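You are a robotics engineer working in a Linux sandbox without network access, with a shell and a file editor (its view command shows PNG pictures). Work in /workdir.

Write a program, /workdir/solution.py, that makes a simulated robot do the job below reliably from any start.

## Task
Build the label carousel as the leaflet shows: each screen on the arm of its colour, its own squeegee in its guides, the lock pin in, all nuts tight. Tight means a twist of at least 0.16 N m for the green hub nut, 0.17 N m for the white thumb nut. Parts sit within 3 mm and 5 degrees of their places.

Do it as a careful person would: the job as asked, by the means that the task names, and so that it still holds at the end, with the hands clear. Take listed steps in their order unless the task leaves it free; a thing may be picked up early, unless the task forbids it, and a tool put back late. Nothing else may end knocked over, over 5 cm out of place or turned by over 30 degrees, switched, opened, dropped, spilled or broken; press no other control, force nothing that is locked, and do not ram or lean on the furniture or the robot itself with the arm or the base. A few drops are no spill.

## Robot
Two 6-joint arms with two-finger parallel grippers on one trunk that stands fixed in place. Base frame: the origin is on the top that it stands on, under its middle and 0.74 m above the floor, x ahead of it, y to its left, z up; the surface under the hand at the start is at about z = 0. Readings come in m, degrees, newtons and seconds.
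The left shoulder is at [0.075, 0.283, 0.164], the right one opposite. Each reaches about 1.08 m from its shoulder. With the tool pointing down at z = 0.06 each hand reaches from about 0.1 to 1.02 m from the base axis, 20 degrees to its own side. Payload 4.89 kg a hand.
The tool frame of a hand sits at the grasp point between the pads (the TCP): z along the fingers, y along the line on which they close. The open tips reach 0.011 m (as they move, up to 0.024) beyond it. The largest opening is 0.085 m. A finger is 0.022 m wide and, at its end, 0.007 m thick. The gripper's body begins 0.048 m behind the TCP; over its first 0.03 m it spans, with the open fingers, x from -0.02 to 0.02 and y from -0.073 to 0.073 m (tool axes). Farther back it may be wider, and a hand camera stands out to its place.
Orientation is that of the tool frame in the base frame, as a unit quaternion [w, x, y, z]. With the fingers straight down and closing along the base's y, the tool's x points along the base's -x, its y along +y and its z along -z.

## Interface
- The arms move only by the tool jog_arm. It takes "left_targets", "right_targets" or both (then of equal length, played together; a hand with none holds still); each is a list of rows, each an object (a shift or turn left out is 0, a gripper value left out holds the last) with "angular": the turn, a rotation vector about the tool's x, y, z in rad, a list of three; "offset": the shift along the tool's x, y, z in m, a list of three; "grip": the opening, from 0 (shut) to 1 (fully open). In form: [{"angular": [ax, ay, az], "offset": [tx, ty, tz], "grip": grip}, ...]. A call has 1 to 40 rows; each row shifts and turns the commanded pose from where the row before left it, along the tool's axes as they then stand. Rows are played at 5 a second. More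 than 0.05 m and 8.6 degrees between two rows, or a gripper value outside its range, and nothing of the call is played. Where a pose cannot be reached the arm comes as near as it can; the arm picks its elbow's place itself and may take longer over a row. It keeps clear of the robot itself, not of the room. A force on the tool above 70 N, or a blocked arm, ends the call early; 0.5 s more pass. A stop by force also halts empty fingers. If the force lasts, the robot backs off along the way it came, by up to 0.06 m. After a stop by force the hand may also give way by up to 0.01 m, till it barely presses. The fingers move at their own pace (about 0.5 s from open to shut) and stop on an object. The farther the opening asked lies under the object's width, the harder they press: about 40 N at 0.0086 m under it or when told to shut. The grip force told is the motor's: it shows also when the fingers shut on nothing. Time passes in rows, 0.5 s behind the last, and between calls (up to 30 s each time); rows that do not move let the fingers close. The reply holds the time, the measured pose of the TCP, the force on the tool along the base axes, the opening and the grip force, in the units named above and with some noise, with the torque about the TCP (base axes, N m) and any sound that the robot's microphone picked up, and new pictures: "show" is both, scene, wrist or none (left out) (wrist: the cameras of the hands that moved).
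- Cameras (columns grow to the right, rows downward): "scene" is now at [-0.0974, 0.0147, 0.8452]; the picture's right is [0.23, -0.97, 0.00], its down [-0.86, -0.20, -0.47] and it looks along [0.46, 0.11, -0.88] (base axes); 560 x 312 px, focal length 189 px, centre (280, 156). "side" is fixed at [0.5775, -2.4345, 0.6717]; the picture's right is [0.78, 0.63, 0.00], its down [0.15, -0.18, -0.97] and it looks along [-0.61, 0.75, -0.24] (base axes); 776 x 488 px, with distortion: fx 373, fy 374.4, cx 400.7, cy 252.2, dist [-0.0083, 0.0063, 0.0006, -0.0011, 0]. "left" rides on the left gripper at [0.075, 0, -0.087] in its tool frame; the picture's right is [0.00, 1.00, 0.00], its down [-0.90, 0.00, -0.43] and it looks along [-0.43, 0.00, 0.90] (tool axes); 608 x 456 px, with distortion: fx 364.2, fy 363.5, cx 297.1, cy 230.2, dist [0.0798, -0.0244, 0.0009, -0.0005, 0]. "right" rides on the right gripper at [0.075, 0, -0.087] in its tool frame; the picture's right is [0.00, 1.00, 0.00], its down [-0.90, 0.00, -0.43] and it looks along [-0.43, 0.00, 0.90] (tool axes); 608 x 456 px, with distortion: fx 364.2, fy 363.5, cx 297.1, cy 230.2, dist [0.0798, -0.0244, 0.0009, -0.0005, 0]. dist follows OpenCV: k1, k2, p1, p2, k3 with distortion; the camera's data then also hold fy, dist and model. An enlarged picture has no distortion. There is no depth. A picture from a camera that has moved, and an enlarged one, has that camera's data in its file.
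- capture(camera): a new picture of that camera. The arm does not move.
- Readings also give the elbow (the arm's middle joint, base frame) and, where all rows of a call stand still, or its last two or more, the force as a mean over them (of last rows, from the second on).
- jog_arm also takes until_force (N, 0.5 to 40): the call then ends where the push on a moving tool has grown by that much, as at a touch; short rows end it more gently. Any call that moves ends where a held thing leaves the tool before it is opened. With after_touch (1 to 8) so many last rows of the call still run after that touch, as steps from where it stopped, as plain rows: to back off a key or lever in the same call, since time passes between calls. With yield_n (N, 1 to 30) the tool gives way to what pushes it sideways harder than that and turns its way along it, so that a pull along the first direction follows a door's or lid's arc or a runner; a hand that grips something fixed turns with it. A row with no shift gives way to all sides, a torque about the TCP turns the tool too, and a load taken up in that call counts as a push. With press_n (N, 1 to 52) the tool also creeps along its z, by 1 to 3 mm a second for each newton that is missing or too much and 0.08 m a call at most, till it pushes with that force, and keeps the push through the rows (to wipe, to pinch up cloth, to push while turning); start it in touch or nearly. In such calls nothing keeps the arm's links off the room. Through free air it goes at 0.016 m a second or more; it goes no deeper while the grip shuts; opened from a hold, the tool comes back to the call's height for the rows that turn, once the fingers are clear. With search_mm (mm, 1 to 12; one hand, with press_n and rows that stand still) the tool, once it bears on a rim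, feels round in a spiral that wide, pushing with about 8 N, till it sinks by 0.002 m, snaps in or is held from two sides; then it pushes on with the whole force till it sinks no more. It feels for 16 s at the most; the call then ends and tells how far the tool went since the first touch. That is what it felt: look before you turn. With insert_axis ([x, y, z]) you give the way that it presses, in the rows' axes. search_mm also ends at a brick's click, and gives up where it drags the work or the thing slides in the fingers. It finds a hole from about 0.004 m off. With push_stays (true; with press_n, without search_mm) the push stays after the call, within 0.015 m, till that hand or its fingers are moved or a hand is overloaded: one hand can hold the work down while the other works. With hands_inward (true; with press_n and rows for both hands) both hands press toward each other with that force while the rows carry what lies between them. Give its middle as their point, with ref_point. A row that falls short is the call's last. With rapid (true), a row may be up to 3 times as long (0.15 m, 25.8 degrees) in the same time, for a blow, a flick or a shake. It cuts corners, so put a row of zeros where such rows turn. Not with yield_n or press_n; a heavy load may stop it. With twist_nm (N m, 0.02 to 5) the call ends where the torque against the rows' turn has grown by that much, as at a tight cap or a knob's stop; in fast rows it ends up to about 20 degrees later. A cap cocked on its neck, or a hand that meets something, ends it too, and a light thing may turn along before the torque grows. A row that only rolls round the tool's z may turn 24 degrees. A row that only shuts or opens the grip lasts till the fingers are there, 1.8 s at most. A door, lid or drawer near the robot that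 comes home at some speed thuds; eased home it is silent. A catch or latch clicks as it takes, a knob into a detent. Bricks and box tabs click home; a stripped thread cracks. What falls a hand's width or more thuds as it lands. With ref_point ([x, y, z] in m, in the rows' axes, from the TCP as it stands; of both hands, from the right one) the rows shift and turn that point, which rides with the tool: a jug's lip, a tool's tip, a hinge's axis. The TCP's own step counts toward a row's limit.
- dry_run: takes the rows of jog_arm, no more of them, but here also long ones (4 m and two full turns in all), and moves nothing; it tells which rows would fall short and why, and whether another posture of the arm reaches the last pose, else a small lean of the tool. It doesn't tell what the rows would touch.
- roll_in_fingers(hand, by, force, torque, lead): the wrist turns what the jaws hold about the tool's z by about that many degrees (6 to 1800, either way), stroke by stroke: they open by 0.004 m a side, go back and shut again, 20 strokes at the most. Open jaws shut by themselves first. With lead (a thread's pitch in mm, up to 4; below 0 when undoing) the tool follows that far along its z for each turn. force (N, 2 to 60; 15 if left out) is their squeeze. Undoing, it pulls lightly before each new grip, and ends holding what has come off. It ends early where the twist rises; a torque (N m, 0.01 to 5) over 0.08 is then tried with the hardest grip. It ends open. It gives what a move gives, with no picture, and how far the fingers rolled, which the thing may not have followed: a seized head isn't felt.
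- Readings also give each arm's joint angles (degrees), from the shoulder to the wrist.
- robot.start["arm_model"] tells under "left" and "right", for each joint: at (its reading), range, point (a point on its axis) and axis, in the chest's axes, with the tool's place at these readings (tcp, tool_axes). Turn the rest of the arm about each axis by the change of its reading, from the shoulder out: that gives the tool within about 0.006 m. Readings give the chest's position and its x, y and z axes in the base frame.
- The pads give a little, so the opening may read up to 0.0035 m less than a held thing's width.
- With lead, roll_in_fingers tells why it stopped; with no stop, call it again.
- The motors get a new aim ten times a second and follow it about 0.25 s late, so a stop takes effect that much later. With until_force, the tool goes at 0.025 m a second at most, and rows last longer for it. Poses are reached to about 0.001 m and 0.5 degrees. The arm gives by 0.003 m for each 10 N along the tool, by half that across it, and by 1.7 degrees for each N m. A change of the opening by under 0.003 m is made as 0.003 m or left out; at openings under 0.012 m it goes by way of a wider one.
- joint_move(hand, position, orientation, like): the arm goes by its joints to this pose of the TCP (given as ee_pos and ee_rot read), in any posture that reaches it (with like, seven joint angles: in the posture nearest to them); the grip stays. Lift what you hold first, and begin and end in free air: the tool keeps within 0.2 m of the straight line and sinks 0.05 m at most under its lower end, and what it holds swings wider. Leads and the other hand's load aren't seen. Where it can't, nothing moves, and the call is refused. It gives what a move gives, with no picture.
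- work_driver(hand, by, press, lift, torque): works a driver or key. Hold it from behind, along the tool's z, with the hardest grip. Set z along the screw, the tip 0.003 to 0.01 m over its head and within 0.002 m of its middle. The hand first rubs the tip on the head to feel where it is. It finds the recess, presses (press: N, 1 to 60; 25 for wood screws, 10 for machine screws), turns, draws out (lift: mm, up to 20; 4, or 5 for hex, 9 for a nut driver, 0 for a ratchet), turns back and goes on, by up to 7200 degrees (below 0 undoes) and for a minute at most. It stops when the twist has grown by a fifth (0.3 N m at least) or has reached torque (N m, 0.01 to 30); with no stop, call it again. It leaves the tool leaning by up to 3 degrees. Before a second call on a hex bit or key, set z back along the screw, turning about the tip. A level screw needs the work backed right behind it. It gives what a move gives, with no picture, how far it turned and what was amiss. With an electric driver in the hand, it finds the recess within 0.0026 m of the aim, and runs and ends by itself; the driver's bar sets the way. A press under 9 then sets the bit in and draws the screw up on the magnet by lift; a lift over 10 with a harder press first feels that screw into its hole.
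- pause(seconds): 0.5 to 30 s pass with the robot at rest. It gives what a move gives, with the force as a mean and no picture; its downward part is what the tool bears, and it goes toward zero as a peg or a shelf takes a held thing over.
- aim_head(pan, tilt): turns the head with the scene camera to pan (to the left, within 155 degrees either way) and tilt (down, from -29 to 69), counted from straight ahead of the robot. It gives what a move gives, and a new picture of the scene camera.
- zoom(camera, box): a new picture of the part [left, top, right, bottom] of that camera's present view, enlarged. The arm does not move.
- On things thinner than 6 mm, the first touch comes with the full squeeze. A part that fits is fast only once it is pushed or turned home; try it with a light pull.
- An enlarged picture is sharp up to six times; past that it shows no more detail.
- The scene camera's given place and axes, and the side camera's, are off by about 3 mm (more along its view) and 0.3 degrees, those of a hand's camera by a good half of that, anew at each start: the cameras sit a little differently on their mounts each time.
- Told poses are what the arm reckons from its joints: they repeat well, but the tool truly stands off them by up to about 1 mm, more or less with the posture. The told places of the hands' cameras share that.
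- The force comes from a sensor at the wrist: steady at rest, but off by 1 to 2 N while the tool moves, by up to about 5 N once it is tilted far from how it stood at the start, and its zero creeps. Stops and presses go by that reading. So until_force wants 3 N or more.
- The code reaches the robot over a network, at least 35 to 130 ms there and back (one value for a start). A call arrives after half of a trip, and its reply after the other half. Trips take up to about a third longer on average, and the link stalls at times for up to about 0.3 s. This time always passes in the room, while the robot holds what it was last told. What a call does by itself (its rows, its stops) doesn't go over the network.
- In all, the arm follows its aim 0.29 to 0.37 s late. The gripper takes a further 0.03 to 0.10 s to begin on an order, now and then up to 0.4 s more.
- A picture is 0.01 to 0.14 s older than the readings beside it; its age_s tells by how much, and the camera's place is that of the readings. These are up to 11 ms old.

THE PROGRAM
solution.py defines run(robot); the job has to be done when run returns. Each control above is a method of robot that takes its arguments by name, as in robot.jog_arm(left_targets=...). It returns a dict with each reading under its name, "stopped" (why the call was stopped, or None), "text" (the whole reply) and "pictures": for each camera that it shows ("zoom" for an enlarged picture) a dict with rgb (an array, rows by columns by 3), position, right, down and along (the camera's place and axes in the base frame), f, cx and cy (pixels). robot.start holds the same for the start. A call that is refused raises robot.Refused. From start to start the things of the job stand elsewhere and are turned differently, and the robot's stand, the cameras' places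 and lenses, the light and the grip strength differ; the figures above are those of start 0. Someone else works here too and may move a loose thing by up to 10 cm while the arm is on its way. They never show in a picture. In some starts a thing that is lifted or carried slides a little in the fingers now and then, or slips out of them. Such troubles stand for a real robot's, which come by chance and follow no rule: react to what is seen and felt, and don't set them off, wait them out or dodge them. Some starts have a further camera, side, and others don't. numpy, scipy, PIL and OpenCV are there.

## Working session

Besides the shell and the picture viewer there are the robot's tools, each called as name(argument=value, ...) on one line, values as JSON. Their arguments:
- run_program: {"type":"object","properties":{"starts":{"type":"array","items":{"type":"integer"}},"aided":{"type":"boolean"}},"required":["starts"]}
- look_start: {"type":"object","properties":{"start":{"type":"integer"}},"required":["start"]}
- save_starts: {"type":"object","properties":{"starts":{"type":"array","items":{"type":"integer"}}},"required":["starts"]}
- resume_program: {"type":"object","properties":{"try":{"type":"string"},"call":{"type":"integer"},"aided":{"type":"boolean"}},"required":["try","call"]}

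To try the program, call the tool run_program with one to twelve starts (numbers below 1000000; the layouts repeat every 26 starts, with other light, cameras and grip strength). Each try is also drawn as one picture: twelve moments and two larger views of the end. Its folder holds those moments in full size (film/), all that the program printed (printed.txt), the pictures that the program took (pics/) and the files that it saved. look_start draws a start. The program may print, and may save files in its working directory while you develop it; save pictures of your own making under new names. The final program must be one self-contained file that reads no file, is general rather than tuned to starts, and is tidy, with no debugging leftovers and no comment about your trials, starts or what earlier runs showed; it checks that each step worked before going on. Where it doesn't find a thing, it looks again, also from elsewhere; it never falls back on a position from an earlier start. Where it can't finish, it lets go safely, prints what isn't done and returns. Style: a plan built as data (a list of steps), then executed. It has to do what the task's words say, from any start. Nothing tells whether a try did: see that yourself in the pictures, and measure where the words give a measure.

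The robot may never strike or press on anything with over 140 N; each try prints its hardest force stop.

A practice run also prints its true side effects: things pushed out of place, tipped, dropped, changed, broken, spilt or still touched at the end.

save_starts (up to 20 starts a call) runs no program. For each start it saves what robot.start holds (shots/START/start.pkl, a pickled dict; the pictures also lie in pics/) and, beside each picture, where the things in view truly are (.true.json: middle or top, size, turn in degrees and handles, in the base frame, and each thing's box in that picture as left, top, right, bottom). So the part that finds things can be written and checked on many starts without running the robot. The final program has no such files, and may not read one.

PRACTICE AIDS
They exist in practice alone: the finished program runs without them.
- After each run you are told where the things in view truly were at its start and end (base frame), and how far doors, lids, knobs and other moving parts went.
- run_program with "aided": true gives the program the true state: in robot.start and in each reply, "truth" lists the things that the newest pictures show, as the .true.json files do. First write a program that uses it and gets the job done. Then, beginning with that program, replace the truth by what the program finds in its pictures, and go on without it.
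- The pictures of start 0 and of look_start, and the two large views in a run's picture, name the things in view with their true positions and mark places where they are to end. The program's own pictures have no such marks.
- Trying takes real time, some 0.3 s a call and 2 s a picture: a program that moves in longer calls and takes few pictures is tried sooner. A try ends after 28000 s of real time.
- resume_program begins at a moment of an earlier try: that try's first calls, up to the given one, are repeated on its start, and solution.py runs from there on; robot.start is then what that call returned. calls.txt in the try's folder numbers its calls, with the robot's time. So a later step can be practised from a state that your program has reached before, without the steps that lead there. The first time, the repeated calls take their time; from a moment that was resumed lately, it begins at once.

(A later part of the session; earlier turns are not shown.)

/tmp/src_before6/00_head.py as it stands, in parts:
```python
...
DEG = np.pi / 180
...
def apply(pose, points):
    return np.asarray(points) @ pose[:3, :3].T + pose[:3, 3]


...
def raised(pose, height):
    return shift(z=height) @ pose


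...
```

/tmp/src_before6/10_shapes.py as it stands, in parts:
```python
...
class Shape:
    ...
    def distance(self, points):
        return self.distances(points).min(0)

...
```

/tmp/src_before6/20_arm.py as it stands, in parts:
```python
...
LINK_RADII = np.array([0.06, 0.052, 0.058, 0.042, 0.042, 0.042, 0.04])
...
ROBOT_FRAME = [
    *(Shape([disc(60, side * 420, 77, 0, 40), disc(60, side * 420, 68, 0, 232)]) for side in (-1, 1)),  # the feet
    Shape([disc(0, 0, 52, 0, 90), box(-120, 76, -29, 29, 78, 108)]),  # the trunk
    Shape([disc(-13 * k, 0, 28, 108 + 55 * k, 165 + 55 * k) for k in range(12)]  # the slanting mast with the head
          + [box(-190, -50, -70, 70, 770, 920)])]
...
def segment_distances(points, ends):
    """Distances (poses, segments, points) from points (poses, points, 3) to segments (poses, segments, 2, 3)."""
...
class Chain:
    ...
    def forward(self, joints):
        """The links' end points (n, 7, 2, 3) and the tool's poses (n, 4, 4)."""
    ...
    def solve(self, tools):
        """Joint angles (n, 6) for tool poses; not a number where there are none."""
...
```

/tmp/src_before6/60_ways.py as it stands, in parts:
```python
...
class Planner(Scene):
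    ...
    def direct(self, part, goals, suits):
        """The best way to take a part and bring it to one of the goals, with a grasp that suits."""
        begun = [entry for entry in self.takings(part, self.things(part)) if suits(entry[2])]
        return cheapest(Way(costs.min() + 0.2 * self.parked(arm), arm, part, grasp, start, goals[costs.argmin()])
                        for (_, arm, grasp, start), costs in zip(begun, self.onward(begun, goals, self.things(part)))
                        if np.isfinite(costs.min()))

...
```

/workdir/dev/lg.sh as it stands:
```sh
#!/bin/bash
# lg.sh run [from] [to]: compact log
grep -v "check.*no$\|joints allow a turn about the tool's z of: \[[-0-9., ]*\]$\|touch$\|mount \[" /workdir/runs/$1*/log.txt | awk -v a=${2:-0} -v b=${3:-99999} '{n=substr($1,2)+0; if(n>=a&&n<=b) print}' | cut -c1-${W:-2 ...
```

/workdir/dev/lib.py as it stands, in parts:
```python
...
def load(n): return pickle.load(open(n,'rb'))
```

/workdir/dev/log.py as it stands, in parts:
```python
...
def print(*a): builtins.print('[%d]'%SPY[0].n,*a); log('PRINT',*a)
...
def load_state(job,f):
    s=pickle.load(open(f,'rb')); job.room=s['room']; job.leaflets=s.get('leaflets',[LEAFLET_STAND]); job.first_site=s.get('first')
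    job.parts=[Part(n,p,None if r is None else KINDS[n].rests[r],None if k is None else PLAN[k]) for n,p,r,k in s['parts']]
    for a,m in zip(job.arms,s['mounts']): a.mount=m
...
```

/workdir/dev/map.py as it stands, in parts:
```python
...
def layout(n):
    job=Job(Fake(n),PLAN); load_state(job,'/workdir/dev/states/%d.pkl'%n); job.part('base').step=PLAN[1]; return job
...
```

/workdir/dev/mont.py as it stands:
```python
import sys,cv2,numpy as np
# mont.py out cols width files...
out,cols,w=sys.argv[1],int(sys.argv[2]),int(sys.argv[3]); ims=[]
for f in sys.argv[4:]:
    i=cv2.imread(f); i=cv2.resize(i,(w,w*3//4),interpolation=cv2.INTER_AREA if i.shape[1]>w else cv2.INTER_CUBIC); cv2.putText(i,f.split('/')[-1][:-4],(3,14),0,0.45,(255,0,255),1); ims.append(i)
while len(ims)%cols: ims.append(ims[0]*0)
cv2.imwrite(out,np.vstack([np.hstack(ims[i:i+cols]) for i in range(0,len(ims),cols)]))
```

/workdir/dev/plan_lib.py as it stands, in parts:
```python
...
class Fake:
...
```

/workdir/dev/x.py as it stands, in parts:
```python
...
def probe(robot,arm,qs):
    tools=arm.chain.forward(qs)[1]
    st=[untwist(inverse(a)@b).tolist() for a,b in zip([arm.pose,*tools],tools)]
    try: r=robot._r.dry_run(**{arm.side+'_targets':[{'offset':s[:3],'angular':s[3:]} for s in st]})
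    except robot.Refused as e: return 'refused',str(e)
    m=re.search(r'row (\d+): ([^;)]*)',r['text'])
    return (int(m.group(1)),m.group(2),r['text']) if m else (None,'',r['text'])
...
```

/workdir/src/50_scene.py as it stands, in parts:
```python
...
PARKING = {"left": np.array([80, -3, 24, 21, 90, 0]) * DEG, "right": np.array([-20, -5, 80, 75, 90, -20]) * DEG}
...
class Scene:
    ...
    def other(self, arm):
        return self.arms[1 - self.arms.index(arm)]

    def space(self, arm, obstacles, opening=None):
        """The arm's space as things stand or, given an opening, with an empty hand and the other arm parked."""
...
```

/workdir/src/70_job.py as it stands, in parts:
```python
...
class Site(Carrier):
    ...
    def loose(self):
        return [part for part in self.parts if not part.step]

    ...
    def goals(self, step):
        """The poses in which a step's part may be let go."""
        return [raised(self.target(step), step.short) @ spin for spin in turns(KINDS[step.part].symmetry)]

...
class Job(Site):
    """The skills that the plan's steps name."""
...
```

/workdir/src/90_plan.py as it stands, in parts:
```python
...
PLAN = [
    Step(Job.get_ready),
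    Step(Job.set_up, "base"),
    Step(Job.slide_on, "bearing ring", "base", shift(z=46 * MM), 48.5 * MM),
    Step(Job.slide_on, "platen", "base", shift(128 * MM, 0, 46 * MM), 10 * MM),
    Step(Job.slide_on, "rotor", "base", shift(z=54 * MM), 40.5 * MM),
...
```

run_program(starts=[58,63])

```text
start 58: the program ran to its end; ended at 784 s after 413 calls; force stops 0; side effects: none; picture: runs/019_start58/film.png
truly, at the start (base frame, m): carousel base middle [0.19, 0.243, 0.047], turned 90.0 degrees; white platen middle [0.526, 0.204, 0.006], turned 163.0 degrees; brass bearing ring middle [0.651, -0.08, 0.004], turned -142.0 degrees; four-armed rotor middle [0.395, 0.443, 0.017], turned -86.0 degrees; yellow screen middle [0.419, 0.078, 0.014], turned -108.0 degrees; small yellow squeegee middle [0.517, -0.069, 0.033], turned -90.0 degrees; red screen middle [0.179, 0.422, 0.014], turned -171.0 degrees; small red squeegee middle [0.449, -0.069, 0.033], turned -90.0 degrees; blue screen middle [0.525, 0.353, 0.014], turned 180.0 degrees; small blue squeegee middle [0.551, -0.069, 0.033], turned -90.0 degrees; black screen middle [0.236, 0.097, 0.014], turned -1.0 degrees; small black squeegee middle [0.483, -0.069, 0.033], turned -90.0 degrees; white thumb nut middle [0.581, -0.15, 0.008], turned -118.0 degrees; exposure box leaflet middle [0.692, -0.45, 0.133], turned -90.0 degrees; carousel leaflet middle [0.684, 0.194, 0.133], turned -91.0 degrees; exposure tube middle [0.415, -0.254, 0.02], turned -90.0 degrees
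truly, at the end (base frame, m): carousel base middle [0.22, 0.226, 0.047], turned 83.0 degrees; white platen middle [0.286, 0.217, 0.052], turned 83.0 degrees; four-armed rotor middle [0.16, 0.234, 0.071], turned 83.0 degrees; yellow screen middle [0.264, 0.22, 0.074], turned 83.0 degrees; small yellow squeegee middle [0.517, -0.069, 0.033], turned -90.0 degrees; red screen middle [0.179, 0.422, 0.014], turned -171.0 degrees; small red squeegee middle [0.449, -0.069, 0.033], turned -90.0 degrees; blue screen middle [0.525, 0.353, 0.014], turned 180.0 degrees; small blue squeegee middle [0.551, -0.069, 0.033], turned -90.0 degrees; black screen middle [0.291, 0.012, 0.014], turned -30.0 degrees; small black squeegee middle [0.483, -0.069, 0.033], turned -90.0 degrees; white thumb nut middle [0.581, -0.15, 0.008], turned -118.0 degrees; exposure box leaflet middle [0.692, -0.45, 0.133], turned -90.0 degrees; exposure box middle [0.45, -0.45, 0.038], turned -90.0 degrees
truly, parts that move: light switch rocker turns from -7 (shut) to 7 (open) degrees: 7 at the start, 7 to 7 on the way, 7 at the end
[153] set up base: the base is not where it was
[277] screw on hub nut (rotor): the hub nut is not in the fingers
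[362] slide on red screen (rotor): the right arm did not get where it was sent (out of reach)
[369] slide on red screen (rotor): the right arm did not get where it was sent (out of reach)
[376] slide on red screen (rotor): the right arm did not get where it was sent (out of reach)
[383] slide on red screen (rotor): the right arm did not get where it was sent (out of reach)
[390] slide on red screen (rotor): the right arm did not get where it was sent (out of reach)
[397] slide on red screen (rotor): the right arm did not get where it was sent (out of reach)
[404] slide on red screen (rotor): the right arm did not get where it was sent (out of reach)
[411] slide on red screen (rotor): the right arm did not get where it was sent (out of reach)
[411] FAILED 9 red screen

start 63: the program ran to its end; ended at 228 s after 126 calls; force stops 0; side effects: ca platen is still touched; picture: runs/019_start63/film.png
truly, at the start (base frame, m): carousel base middle [0.313, 0.364, 0.047], turned -91.0 degrees; white platen middle [0.378, 0.219, 0.006], turned 168.0 degrees; brass bearing ring middle [0.353, 0.076, 0.004], turned -152.0 degrees; four-armed rotor middle [0.356, 0.597, 0.017], turned -91.0 degrees; white collar middle [0.53, 0.008, 0.004], turned -92.0 degrees; yellow screen middle [0.515, 0.231, 0.014], turned -4.0 degrees; small yellow squeegee middle [0.517, 0.081, 0.033], turned -90.0 degrees; red screen middle [0.173, 0.57, 0.014], turned 55.0 degrees; small red squeegee middle [0.449, 0.081, 0.033], turned -90.0 degrees; blue screen middle [0.531, 0.476, 0.014], turned 176.0 degrees; small blue squeegee middle [0.551, 0.081, 0.033], turned -90.0 degrees; black screen middle [0.275, 0.217, 0.014], turned 0.0 degrees; small black squeegee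 middle [0.483, 0.081, 0.033], turned -90.0 degrees; orange lock pin middle [0.517, 0.351, 0.007], turned -43.0 degrees; green hub nut middle [0.269, 0.049, 0.008], turned 144.0 degrees; white thumb nut middle [0.598, 0.035, 0.008], turned 159.0 degrees
truly, at the end (base frame, m): carousel base middle [0.313, 0.364, 0.047], turned -91.0 degrees; white platen middle [0.246, 0.365, 0.074], turned -92.0 degrees; four-armed rotor middle [0.356, 0.597, 0.017], turned -91.0 degrees; yellow screen middle [0.515, 0.231, 0.014], turned -4.0 degrees; small yellow squeegee middle [0.517, 0.081, 0.033], turned -90.0 degrees; red screen middle [0.173, 0.57, 0.014], turned 55.0 degrees; small red squeegee middle [0.449, 0.081, 0.033], turned -90.0 degrees; blue screen middle [0.531, 0.476, 0.014], turned 176.0 degrees; small blue squeegee middle [0.551, 0.081, 0.033], turned -90.0 degrees; black screen middle [0.275, 0.217, 0.014], turned 0.0 degrees; small black squeegee middle [0.483, 0.081, 0.033], turned -90.0 degrees; orange lock pin middle [0.517, 0.351, 0.007], turned -43.0 degrees; green hub nut middle [0.269, 0.049, 0.008], turned 144.0 degrees; white thumb nut middle [0.193, 0.246, 0.008], turned -71.0 degrees; white thumb nut middle [0.294, -0.053, 0.008], turned 12.0 degrees; exposure tube middle [0.415, 0.01, 0.02], turned -90.0 degrees
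[106] slide on platen (base): the right arm did not get where it was sent (stopped in row 7 (right hand): the held thing left the tool; the commanded pose is now the measured one)
[106] slide on platen (base): the platen is not in the fingers
[126] slide on platen (base): the base is not where it was
[126] slide on platen (base): there is no room for the hand
[126] slide on platen (base): there is no room for the hand
[126] slide on platen (base): there is no room for the hand
[126] slide on platen (base): there is no room for the hand
[126] slide on platen (base): there is no room for the hand
[126] FAILED 3 platen
[126] withdraw: there is no room for the hand
[126] withdraw: there is no room for the hand
[126] withdraw: there is no room for the hand
[126] withdraw: there is no room for the hand
[126] withdraw: there is no room for the hand
[126] withdraw: there is no room for the hand
[126] withdraw: there is no room for the hand
[126] withdraw: there is no room for the hand
```

```bash
cd /workdir && dev/lg.sh 019_start63 70 130; echo; dev/lg.sh 019_start58 125 160;  dev/lg.sh 019_start58 262 290; dev/lg.sh 019_start58 345 372
```

```text
[70 t129 c54]   check hub nut (269.0 49.3 0.0 yaw -0.0 lean 0.0) score 0.93 n 159 col 0.70 OK
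[71 t129 c54]   check thumb nut (597.7 34.9 -0.0 yaw 0.0 lean 0.0) score 0.96 n 130 col 0.74 OK
[72 t129 c54]   check thumb nut (293.6 -52.6 -0.0 yaw 0.0 lean 0.0) score 0.96 n 130 col 0.57 OK
[73 t129 c54]      > dry_run {} every row is in reach
[76 t142 c56]   check red screen (86.7 630.1 0.0 yaw -35.3 lean 0.0) score 0.94 n 506 col 0.44 OK
[76 t142 c58] STATE 2
[76 t142 c58] WAY bearing ring left cost 0.10 pick (352.5 75.9 24.7 yaw 150.0 lean 0.0) place (373.9 362.5 70.7 yaw -166.5 lean 0.0)
[78 t147 c58]      > dry_run {} every row is in reach
[80 t152 c59]   check bearing ring (352.6 76.1 -0.0 yaw -30.0 lean 0.0) score 0.98 n 163 col 0.38 OK
[87 t162 c59]      > dry_run {} every row is in reach
[89 t166 c59]   held score 0.99 n 125 change in tool [-0.22 -0.16 -0.15  0.01 -0.11 -0.  ] opening 31.2
[89 t166 c59]   host base score 0.87 n 189 (373.8 362.3 -0.3 yaw 178.6 lean 0.2) change [ 0.11  0.22  0.04  0.05 -0.08  0.07] 1 views
[92 t173 c59]   lower off [-0.34 -0.19  0.01] F [ 0.9  0.  -0.1] M [ 0.03  0.08 -0.01] open 30.7
[95 t176 c59]   placed bearing ring score 0.99 n 135 (373.5 362.1 45.5 yaw 13.9 lean 0.1) target (373.9 362.3 46.0 yaw 178.6 lean 0.0)
[95 t176 c59] STATE 3
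[95 t176 c60] WAY platen right cost 0.32 pick (377.8 218.8 21.6 yaw -101.7 lean 0.0) place (245.9 365.5 67.6 yaw -1.4 lean 0.0)
[96 t176 c60]      > dry_run {} every row is in reach
[99 t185 c60]      > dry_run {} every row is in reach
[101 t191 c60]   check platen (377.9 219.0 -0.1 yaw 78.4 lean 0.0) score 0.99 n 276 col 0.35 OK
[106 t200 c60]      > jog_arm {} stopped in row 7 (right hand): the held thing left the tool; the commanded pose is now the measured one
[106 t200 c60] PRINT slide on platen (base): the right arm did not get where it was sent (stopped in row 7 (right hand): the held thing left the tool; the commanded pose is now the measured one)
[106 t200 c60] PRINT slide on platen (base): the platen is not in the fingers
[107 t200 c62]      > dry_run {} every row is in reach
[111 t206 c62]   check platen (375.0 214.5 0.0 yaw 82.1 lean 0.0) score 0.99 n 273 col 0.32 OK
[111 t206 c63] WAY platen right cost 0.12 pick (375.0 214.5 21.6 yaw -97.9 lean 0.0) place (245.9 365.5 67.6 yaw -1.4 lean 0.0)
[113 t208 c63]      > dry_run {} every row is in reach
[115 t212 c63]   check platen (374.8 214.5 -0.1 yaw 82.1 lean 0.0) score 0.99 n 277 col 0.34 OK
[122 t221 c64]      > dry_run {} every row is in reach
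[126 t228 c64]   held score 0.94 n 233 change in tool [-0.69  0.03 -0.04  0.05  0.16  0.03] opening 56.0
[126 t228 c68]   host base score 0.60 n 107 (374.3 362.1 -0.1 yaw 178.4 lean 0.3) change [-0.54  0.18  0.26 -0.38  0.17 -0.16] 2 views
[126 t228 c68] PRINT slide on platen (base): the base is not where it was
[126 t228 c68] PRINT slide on platen (base): there is no room for the hand
[126 t228 c69] PRINT slide on platen (base): there is no room for the hand
[126 t228 c69] PRINT slide on platen (base): there is no room for the hand
[126 t228 c69] PRINT slide on platen (base): there is no room for the hand
[126 t228 c69] PRINT slide on platen (base): there is no room for the hand
[126 t228 c69] PRINT FAILED 3 platen
[126 t228 c69] STATE end
[126 t228 c69] PRINT withdraw: there is no room for the hand
[126 t228 c70] PRINT withdraw: there is no room for the hand
[126 t228 c70] PRINT withdraw: there is no room for the hand
[126 t228 c70] PRINT withdraw: there is no room for the hand
[126 t228 c70] PRINT withdraw: there is no room for the hand
[126 t228 c70] PRINT withdraw: there is no room for the hand
[126 t228 c70] PRINT withdraw: there is no room for the hand
[126 t228 c71] PRINT withdraw: there is no room for the hand
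[126 t228 c71] END

[125 t252 c91]   check thumb nut (354.9 253.5 -0.0 yaw 60.0 lean 0.0) score 0.96 n 130 col 0.67 OK
[132 t262 c92]      > dry_run {} every row is in reach
[134 t265 c92]   held score 0.96 n 121 change in tool [-0.28 -0.25 -0.09 -0.01  0.07 -0.02] opening 24.1
[139 t273 c92]   check thumb nut (249.1 91.7 0.0 yaw 60.0 lean 0.0) score 0.96 n 130 col 0.67 OK
[141 t275 c92]      > dry_run {} every row is in reach
[143 t279 c95]   check base (128.0 243.5 -0.2 yaw -0.6 lean 0.0) score 0.77 n 167 col 0.10 OK
[153 t298 c99] PRINT set up base: the base is not where it was
[154 t298 c100]      > dry_run {} every row is in reach
[158 t307 c107]   check base (158.4 234.2 -0.3 yaw -7.7 lean 0.1) score 0.72 n 300 col 0.14 OK
[158 t307 c108] STATE 2
[158 t307 c109] WAY bearing ring right cost 0.22 pick (649.7 -81.5 26.4 yaw -120.0 lean 12.0) place (157.6 232.2 72.5 yaw -112.7 lean 12.0)
[160 t318 c109]      > dry_run {} every row is in reach
[263 t509 c132]      > jog_arm {'press_n': 15} heard: snap
[263 t509 c132]   lower off [ 0.37  0.48 -0.84] F [ 0.2 -1.6 14.3] M [-0.14 -0.05  0.01] open 0.0
[264 t511 c132]   lower off [ 0.77  0.98 -1.24] F [-1.1 -5.2 29.3] M [-0.31 -0.04  0.  ] open 0.0
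[268 t515 c133]   placed lock pin score 0.83 n 78 (188.0 255.5 62.7 yaw -7.2 lean 0.6) target (187.9 255.2 62.0 yaw -7.2 lean 0.0)
[268 t515 c133] STATE 7
[268 t515 c133] WAY hub nut right cost 0.00 pick (345.5 -53.0 27.5 yaw -150.0 lean 0.0) place (159.4 233.1 110.0 yaw -112.2 lean 0.0)
[270 t518 c134]      > dry_run {} every row is in reach
[272 t522 c134]   check hub nut (344.8 -52.4 0.0 yaw 30.0 lean 0.0) score 0.93 n 159 col 0.63 OK
[277 t530 c134] PRINT screw on hub nut (rotor): the hub nut is not in the fingers
[278 t530 c136]      > dry_run {} every row is in reach
[282 t539 c136]   check hub nut (374.3 13.9 -0.0 yaw -0.0 lean 0.0) score 0.92 n 155 col 0.60 OK
[282 t539 c137] WAY hub nut right cost 0.00 pick (374.3 13.9 27.5 yaw -135.0 lean 0.0) place (159.4 233.1 110.0 yaw -112.2 lean 0.0)
[284 t542 c137]      > dry_run {} every row is in reach
[286 t548 c137]   check hub nut (375.0 13.6 0.0 yaw 45.0 lean 0.0) score 0.92 n 158 col 0.63 OK
[346 t693 c140]      > dry_run {} every row is in reach
[350 t702 c140]   held score 0.94 n 315 change in tool [-0.09  0.36  0.43  0.03 -3.53  0.27] opening 24.1
[350 t702 c141]   host rotor score 0.89 n 268 (159.1 233.3 54.4 yaw -7.4 lean 1.3) change [-0.57 -0.64  0.41 -0.91  0.95 -0.05] 2 views
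[352 t707 c141]   lower off [ 0.6   0.01 -0.38] F [ 0.  -0.2  2. ] M [0.01 0.04 0.02] open 24.1
[355 t710 c141]   placed yellow screen score 0.91 n 348 (159.6 233.1 62.8 yaw -7.1 lean 1.6) target (159.2 233.4 62.0 yaw -7.4 lean 0.0)
[355 t710 c141] STATE 9
[355 t710 c141] WAY red screen right cost 0.92 pick (186.7 370.5 28.6 yaw -80.6 lean 12.0) place (165.9 285.7 90.6 yaw -97.4 lean 12.0)
[357 t712 c142]      > dry_run {} every row is in reach
[359 t716 c142]   check red screen (195.7 318.7 -0.1 yaw 99.4 lean 0.0) score 0.95 n 349 col 0.44 OK
[361 t720 c142]      > jog_arm {'until_force': 6} right hand out of reach, approached as far as the arm can: row 3 (row 3: the arm would meet the robot's body; short by 0.005 m and 0.0 degrees)
[362 t721 c142]      > jog_arm {} right hand out of reach, approached as far as the arm can: row 1 (row 1: the arm would meet the robot's body; short by 0.011 m and 0.0 degrees)
[362 t721 c142] PRINT slide on red screen (rotor): the right arm did not get where it was sent (out of reach)
[362 t721 c143] WAY red screen right cost 0.92 pick (187.1 370.7 28.5 yaw -80.6 lean 12.0) place (165.9 285.7 90.6 yaw -97.4 lean 12.0)
[364 t722 c143]      > dry_run {} every row is in reach
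[366 t724 c143]   check red screen (195.7 319.1 -0.2 yaw 99.4 lean 0.1) score 0.95 n 348 col 0.42 OK
[368 t728 c143]      > jog_arm {'until_force': 6} right hand out of reach, approached as far as the arm can: row 3 (row 3: the arm would meet the robot's body; short by 0.005 m and 0.0 degrees)
[369 t729 c143]      > jog_arm {} right hand out of reach, approached as far as the arm can: row 1 (row 1: the arm would meet the robot's body; short by 0.011 m and 0.0 degrees)
[369 t729 c143] PRINT slide on red screen (rotor): the right arm did not get where it was sent (out of reach)
[369 t729 c144] WAY red screen right cost 0.92 pick (187.1 371.1 28.5 yaw -80.6 lean 12.1) place (165.9 285.7 90.6 yaw -97.4 lean 12.0)
[371 t730 c144]      > dry_run {} every row is in reach
```

View /workdir/runs/019_start63/film.png

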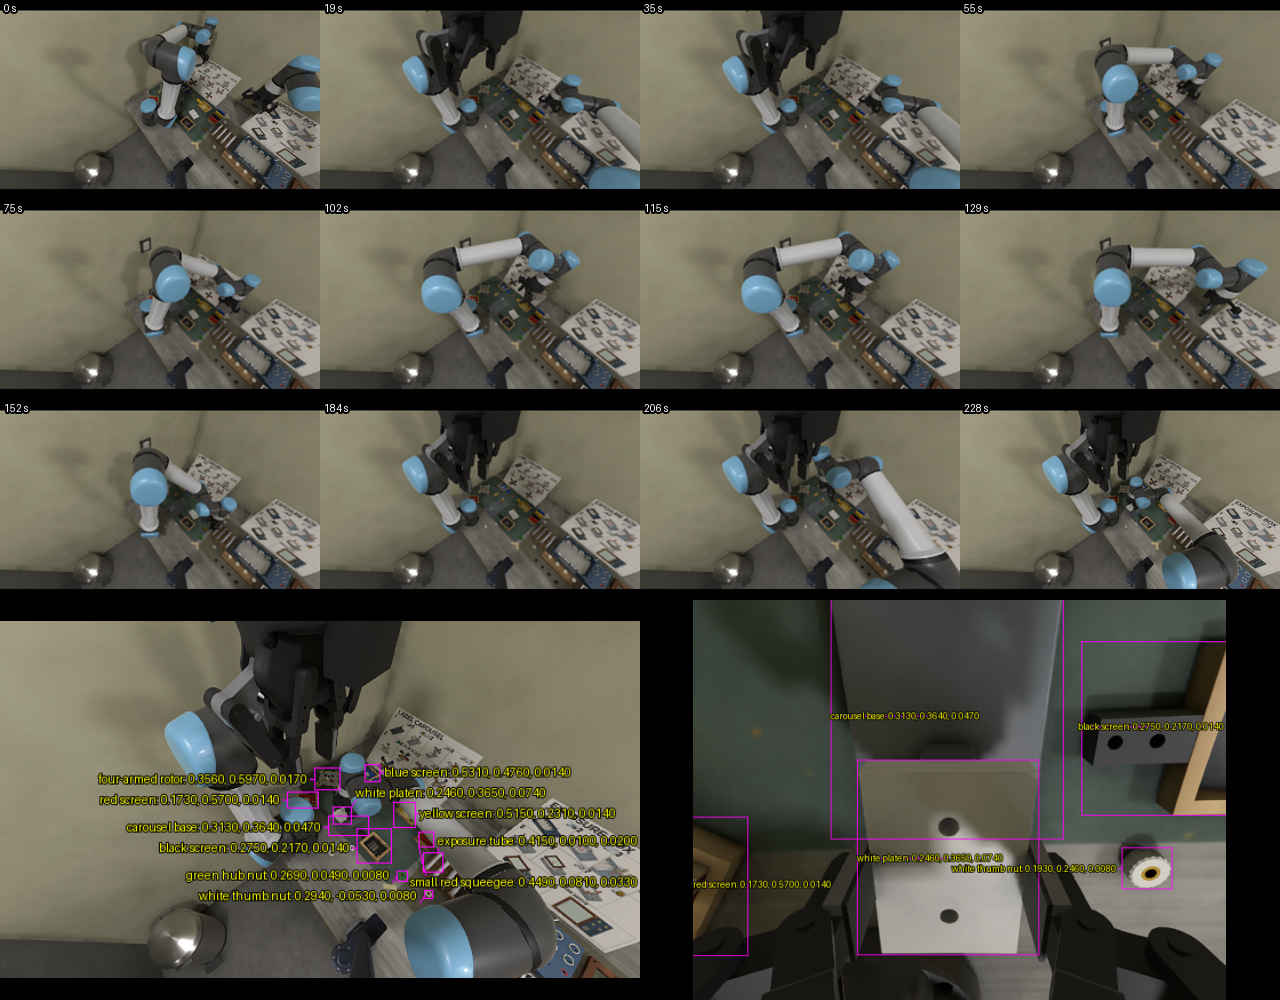

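```bash
cd /workdir && ls runs/019_start63/o12* runs/019_start58/o1[45]*; grep "check base\|host base" runs/019_start*/log.txt | cut -c1-200; python dev/mont.py /tmp/m.png 3 608 runs/019_start63/o12[3-6]_host.jpg runs/019_start58/o1[45]*base.jpg runs/019_start63/o089_host.jpg; cat > /tmp/p1.py <<'E'
exec(open('/workdir/dev/t6.py').read().split("if __name__=='__main__':\n  for n")[0])
job=Job(Fake(6),PLAN); load_state(job,'/workdir/runs/019_start58/state_9.pkl')
w=job.direct([p for p in job.loose() if p.name=='red screen'][0],job.goals(PLAN[9]),usual_grasp); arm=w.arm
def parts(job,arm,q,opening):
    sp=job.space(arm,[],opening); links,tools=arm.chain.forward(q); t=sp.along[:,None]
    pts=np.vstack([links[0,sp.link,0]*(1-t)+links[0,sp.link,1]*t,apply(tools[0],sp.hand[:,:3])]); link=np.r_[sp.link,np.full(len(sp.hand),7)]; rad=np.r_[LINK_RADII[sp.link],sp.hand[:,3]]
    out=[]
    for k,sh in enumerate(ROBOT_FRAME):
        d=sh.distance(pts)-rad; d[link<2]=9; i=d.argmin()
        if d[i]<0.09: out.append('frame%d link%d %.0f'%(k,link[i],d[i]*1e3)+(str((sp.hand[i-len(sp.link),:3]*1e3).round()) if link[i]==7 else ''))
    ends,th=sp.other_arm; d=segment_distances(pts[None],ends[None])[0]-th[:,None]-rad; a,i=np.unravel_index(d.argmin(),d.shape)
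    if d.min()<0.12: out.append('other%d link%d %.0f'%(a,link[i],d.min()*1e3))
    return out
for dz in (0,0.011,0.03): q=arm.chain.solve(raised(w.start@w.grasp.tool,dz)); print(q/DEG,parts(job,arm,q,0.032))
P=load('/workdir/runs/017_start0/probe.pkl'); job=layout(0)
for side,qs,row,why_,oj in P:
    arm=[a for a in job.arms if a.side==side][0]
    if row and 'body' in why_: print(side,why_[:50],(np.abs(np.array(oj)-PARKING[job.other(arm).side]).max()/DEG).round(),parts(job,arm,np.array(qs)[row-2],0.085))
E
python /tmp/p1.py
```

```text
runs/019_start58/o143_base.jpg
runs/019_start58/o153_base.jpg
runs/019_start58/o158_base.jpg
runs/019_start63/o124_host.jpg
runs/019_start63/o126_held.jpg
runs/019_start63/o126_host.jpg
runs/019_start58/log.txt:[50 t89 c31]   check base (127.8 242.6 -0.1 yaw -0.4 lean 0.0) score 0.74 n 352 col 0.26 OK
runs/019_start58/log.txt:[143 t279 c95]   check base (128.0 243.5 -0.2 yaw -0.6 lean 0.0) score 0.77 n 167 col 0.10 OK
runs/019_start58/log.txt:[153 t298 c99]   check base (159.0 234.2 -1.9 yaw -7.7 lean 0.6) score 0.61 n 122 col 0.14 no
runs/019_start58/log.txt:[158 t307 c107]   check base (158.4 234.2 -0.3 yaw -7.7 lean 0.1) score 0.72 n 300 col 0.14 OK
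runs/019_start58/log.txt:[171 t339 c112]   host base score 0.76 n 177 (159.5 233.6 -0.2 yaw -7.6 lean 0.3) change [ 1.2  -0.47  0.06 -0.28 -0.18  0.05] 1 views
runs/019_start58/log.txt:[192 t375 c119]   host base score 0.67 n 126 (159.1 234.1 0.8 yaw -7.7 lean 0.2) change [-0.5   0.46  0.99  0.1   0.32 -0.08] 2 views
runs/019_start58/log.txt:[213 t412 c125]   host base score 0.81 n 223 (159.4 233.3 0.2 yaw -7.2 lean 0.0) change [ 0.46 -0.68 -0.62  0.13 -0.17  0.5 ] 2 views
runs/019_start63/log.txt:[49 t87 c29]   check base (373.9 362.5 -0.4 yaw 178.5 lean 0.1) score 0.83 n 403 col 0.09 OK
runs/019_start63/log.txt:[89 t166 c59]   host base score 0.87 n 189 (373.8 362.3 -0.3 yaw 178.6 lean 0.2) change [ 0.11  0.22  0.04  0.05 -0.08  0.07] 1 views
runs/019_start63/log.txt:[126 t228 c68]   host base score 0.60 n 107 (374.3 362.1 -0.1 yaw 178.4 lean 0.3) change [-0.54  0.18  0.26 -0.38  0.17 -0.16] 2 views
[[ 69.43  46.82  75.16 132.43  84.01 -29.47]] ['frame1 link7 16[ -7.  61. -79.]', 'frame3 link2 34', 'other0 link7 63']
[[ 69.43  46.02  74.81 131.28  84.01 -29.47]] ['frame1 link7 16[ -7.  61. -79.]', 'frame3 link2 36', 'other0 link7 59']
[[ 69.43  44.69  74.11 129.26  84.01 -29.47]] ['frame1 link7 16[ -7.  61. -79.]', 'frame3 link2 40', 'other0 link7 54']
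right the arm would meet the robot's body 86.0 ['frame0 link7 34[  7. -66. -51.]']
right the arm would meet the robot's body 86.0 ['frame0 link7 42[ -6. -68. -38.]']
right the arm would meet the robot's body 86.0 ['frame2 link7 16[-4. 52.  1.]', 'frame3 link4 -23']
right the arm would meet the robot's body 86.0 ['frame2 link7 80[-11.  50.  11.]', 'frame3 link7 -20[ -7.  63. -65.]']
right the arm would meet the robot's body 86.0 ['frame1 link7 11[ 82.   0. -99.]', 'frame3 link2 51', 'other0 link7 72']
right the arm would meet the robot's body 86.0 ['frame2 link7 72[-11. -50.  11.]', 'frame3 link7 -10[ 11. -50.  11.]']
right the arm would meet the robot's body 86.0 ['frame3 link5 -15', 'other7 link6 48']
right the arm would meet the robot's body 86.0 ['frame2 link7 30[-11.  50.  11.]', 'frame3 link5 -12']
right the arm would meet the robot's body 86.0 ['frame3 link7 -16[ -6.  58. -38.]', 'other7 link6 97']
right the arm would meet the robot's body 86.0 ['frame3 link7 -20[  7.  61. -79.]']
right the arm would meet the robot's body 86.0 ['frame3 link7 -27[ 82.   0. -99.]']
right the arm would meet the robot's body 86.0 ['frame0 link7 83[-43.  -8. -91.]', 'frame3 link2 9']
right the arm would meet the robot's body 86.0 ['frame2 link7 -18[ -4. -52. -11.]', 'frame3 link7 11[ -7. -66. -51.]']
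right the arm would meet the robot's body 86.0 ['frame0 link7 72[-11. -42.  11.]']
right the arm would meet the robot's body 86.0 ['frame3 link7 -19[-43.  -8. -91.]']
right the arm would meet the robot's body 86.0 ['frame3 link5 -26', 'other7 link6 119']
right the arm would meet the robot's body 86.0 ['frame3 link7 -23[ -7. -61. -79.]']
right the arm would meet the robot's body 86.0 ['frame3 link7 -25[-43.   8. -91.]']
right the arm would meet the robot's body 86.0 ['frame2 link7 62[11. 42. 11.]', 'frame3 link7 -4[  7. -66. -51.]']
right the arm would meet the robot's body 86.0 ['frame0 link7 58[ -7.  66. -51.]', 'frame3 link2 -14']
right the arm would meet the robot's body 86.0 ['frame3 link7 -14[ 82.   0. -99.]', 'other7 link6 112']
right the arm would meet the robot's body 86.0 ['frame0 link7 60[ 82.   0. -99.]']
right the arm would meet the robot's body 86.0 ['frame3 link7 -14[ -6.  68. -38.]']
right the arm would meet the robot's body 86.0 ['frame3 link5 -17']
right the arm would meet the robot's body 86.0 ['frame2 link7 4[ 4. 52.  1.]', 'frame3 link5 -21']
right the arm would meet the robot's body 86.0 ['frame2 link7 7[11. 50. 11.]', 'frame3 link7 -17[  7.  61. -79.]']
right the arm would meet the robot's body 86.0 ['frame0 link7 51[ 4. 52.  1.]']
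right the arm would meet the robot's body 86.0 ['frame2 link7 31[ 11. -42.  11.]', 'frame3 link7 -24[-43.   8. -91.]']
right the arm would meet the robot's body 86.0 ['frame3 link5 -26', 'other7 link6 102']
right the arm would meet the robot's body 86.0 ['frame0 link7 67[ 11. -42.  11.]']
right the arm would meet the robot's body 86.0 ['frame3 link7 -13[  7.  61. -79.]']
right the arm would meet the robot's body 86.0 ['frame3 link7 -23[-43.   8. -91.]']
right the arm would meet the robot's body 86.0 ['frame3 link7 -10[ 82.   0. -99.]']
right the arm would meet the robot's body 86.0 ['frame3 link7 -21[  6.  68. -38.]']
right the arm would meet the robot's body 86.0 ['frame3 link2 0']
right the arm would meet the robot's body 86.0 ['frame0 link3 37']
right the arm would meet the robot's body 86.0 ['frame0 link7 18[11. 50. 11.]']
right the arm would meet the robot's body 86.0 ['frame2 link7 20[ 11. -50.  11.]', 'frame3 link5 -6']
right the arm would meet the robot's body 86.0 ['frame3 link7 -18[-11.  50.  11.]']
right the arm would meet the robot's body 86.0 ['frame3 link5 -21', 'other7 link6 32']
right the arm would meet the robot's body 86.0 ['frame0 link7 37[11. 50. 11.]']
right the arm would meet the robot's body 86.0 ['frame3 link7 -18[ -7.  66. -51.]', 'other7 link6 105']
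right the arm would meet the robot's body 86.0 ['frame0 link7 13[  8. -46.   7.]', 'frame3 link2 16']
right the arm would meet the robot's body 86.0 ['frame0 link7 14[ 4. 52. -5.]']
right the arm would meet the robot's body 86.0 ['frame2 link7 7[-11. -50.  11.]', 'frame3 link7 -17[  7. -66. -51.]']
right the arm would meet the robot's body 86.0 ['frame0 link7 37[ 11. -42.  11.]']
left the arm would meet the robot's body 38.0 ['frame2 link7 52[ 11. -50.  11.]', 'frame3 link7 -21[  6. -68. -38.]']
left the arm would meet the robot's body 38.0 ['frame2 link7 76[-11. -50.  11.]', 'frame3 link5 -23']
left the arm would meet the robot's body 38.0 ['frame3 link5 -20', 'other1 link7 90']
left the arm would meet the robot's body 38.0 ['frame1 link7 56[ 11. -42.  11.]']
left the arm would meet the robot's body 38.0 ['frame2 link7 41[  7. -63. -65.]', 'frame3 link5 -7', 'other0 link7 28']
left the arm would meet the robot's body 38.0 ['frame1 link7 68[  6.  68. -38.]']
left the arm would meet the robot's body 38.0 ['frame1 link7 73[  6.  68. -38.]', 'frame3 link2 -9']
left the arm would meet the robot's body 38.0 ['frame3 link7 -16[ -7.  66. -51.]']
left the arm would meet the robot's body 38.0 ['frame2 link7 45[ -4. -52.   1.]', 'frame3 link4 -24', 'other0 link7 42']
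left the arm would meet the robot's body 38.0 ['frame3 link5 -26', 'other1 link7 39']
left the arm would meet the robot's body 38.0 ['frame3 link2 7']
left the arm would meet the robot's body 38.0 ['frame2 link7 36[  0. -42.  11.]', 'frame3 link7 4[  7. -63. -65.]']
left the arm would meet the robot's body 38.0 ['frame3 link7 -14[ -7. -66. -51.]']
left the arm would meet the robot's body 38.0 ['frame3 link5 -17', 'other1 link7 87']
left the arm would meet the robot's body 38.0 []
left the arm would meet the robot's body 38.0 ['frame3 link7 -19[ -7.  66. -51.]']
left the arm would meet the robot's body 38.0 ['frame1 link7 87[11. 50. 11.]', 'frame3 link2 5']
left the arm would meet the robot's body 38.0 ['frame1 link7 73[  6. -68. -38.]', 'frame3 link2 25']
left the arm would meet the robot's body 38.0 ['frame1 link7 67[ 82.   0. -99.]']
left the arm would meet the robot's body 38.0 ['frame3 link7 -22[ -7.  66. -51.]']
left the arm would meet the robot's body 38.0 ['frame3 link7 -23[ 82.   0. -99.]']
left the arm would meet the robot's body 38.0 ['frame3 link5 -25', 'other0 link7 81']
left the arm would meet the robot's body 38.0 ['frame1 link7 84[  6.  68. -38.]', 'frame3 link2 -12']
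left the arm would meet the robot's body 38.0 ['frame3 link6 -24']
left the arm would meet the robot's body 38.0 ['frame1 link7 84[-11.  50.  11.]', 'frame3 link2 87']
left the arm would meet the robot's body 38.0 ['frame3 link7 -17[  6. -68. -38.]', 'other2 link6 92']
left the arm would meet the robot's body 38.0 ['frame1 link7 86[-11.  42.  11.]']
left the arm would meet the robot's body 38.0 ['frame1 link7 39[ 82.   0. -99.]']
left the arm would meet the robot's body 38.0 ['frame3 link7 -2[ 11. -50.  11.]']
left the arm would meet the robot's body 38.0 ['frame3 link6 -28']
left the arm would meet the robot's body 38.0 ['frame1 link7 63[-11.  50.  11.]']
left the arm would meet the robot's body 38.0 ['frame3 link7 -14[  7. -66. -51.]', 'other2 link6 78']
left the arm would meet the robot's body 38.0 ['frame3 link7 -16[ 82.   0. -99.]']
left the arm would meet the robot's body 38.0 ['frame3 link5 -23']
left the arm would meet the robot's body 38.0 ['frame3 link7 -22[   0.    0. -118.]']
left the arm would meet the robot's body 38.0 ['frame2 link7 62[11. 50. 11.]', 'frame3 link5 -18', 'other0 link7 53']
left the arm would meet the robot's body 38.0 ['frame2 link7 -17[  4. -52.  -5.]', 'frame3 link7 15[  6. -68. -38.]']
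left the arm would meet the robot's body 38.0 ['frame3 link7 -13[  6. -68. -38.]']
left the arm would meet the robot's body 38.0 ['frame1 link7 81[-43.  -8. -91.]']
left the arm would meet the robot's body 38.0 ['frame3 link7 -18[ 82.   0. -99.]']
left the arm would meet the robot's body 38.0 ['frame3 link7 -14[  0.  20. -68.]']
left the arm would meet the robot's body 38.0 ['frame1 link7 55[ 82.   0. -99.]']
left the arm would meet the robot's body 38.0 ['frame3 link5 -24', 'other2 link7 59']
left the arm would meet the robot's body 38.0 ['frame1 link7 14[-11.  42.  11.]']
```

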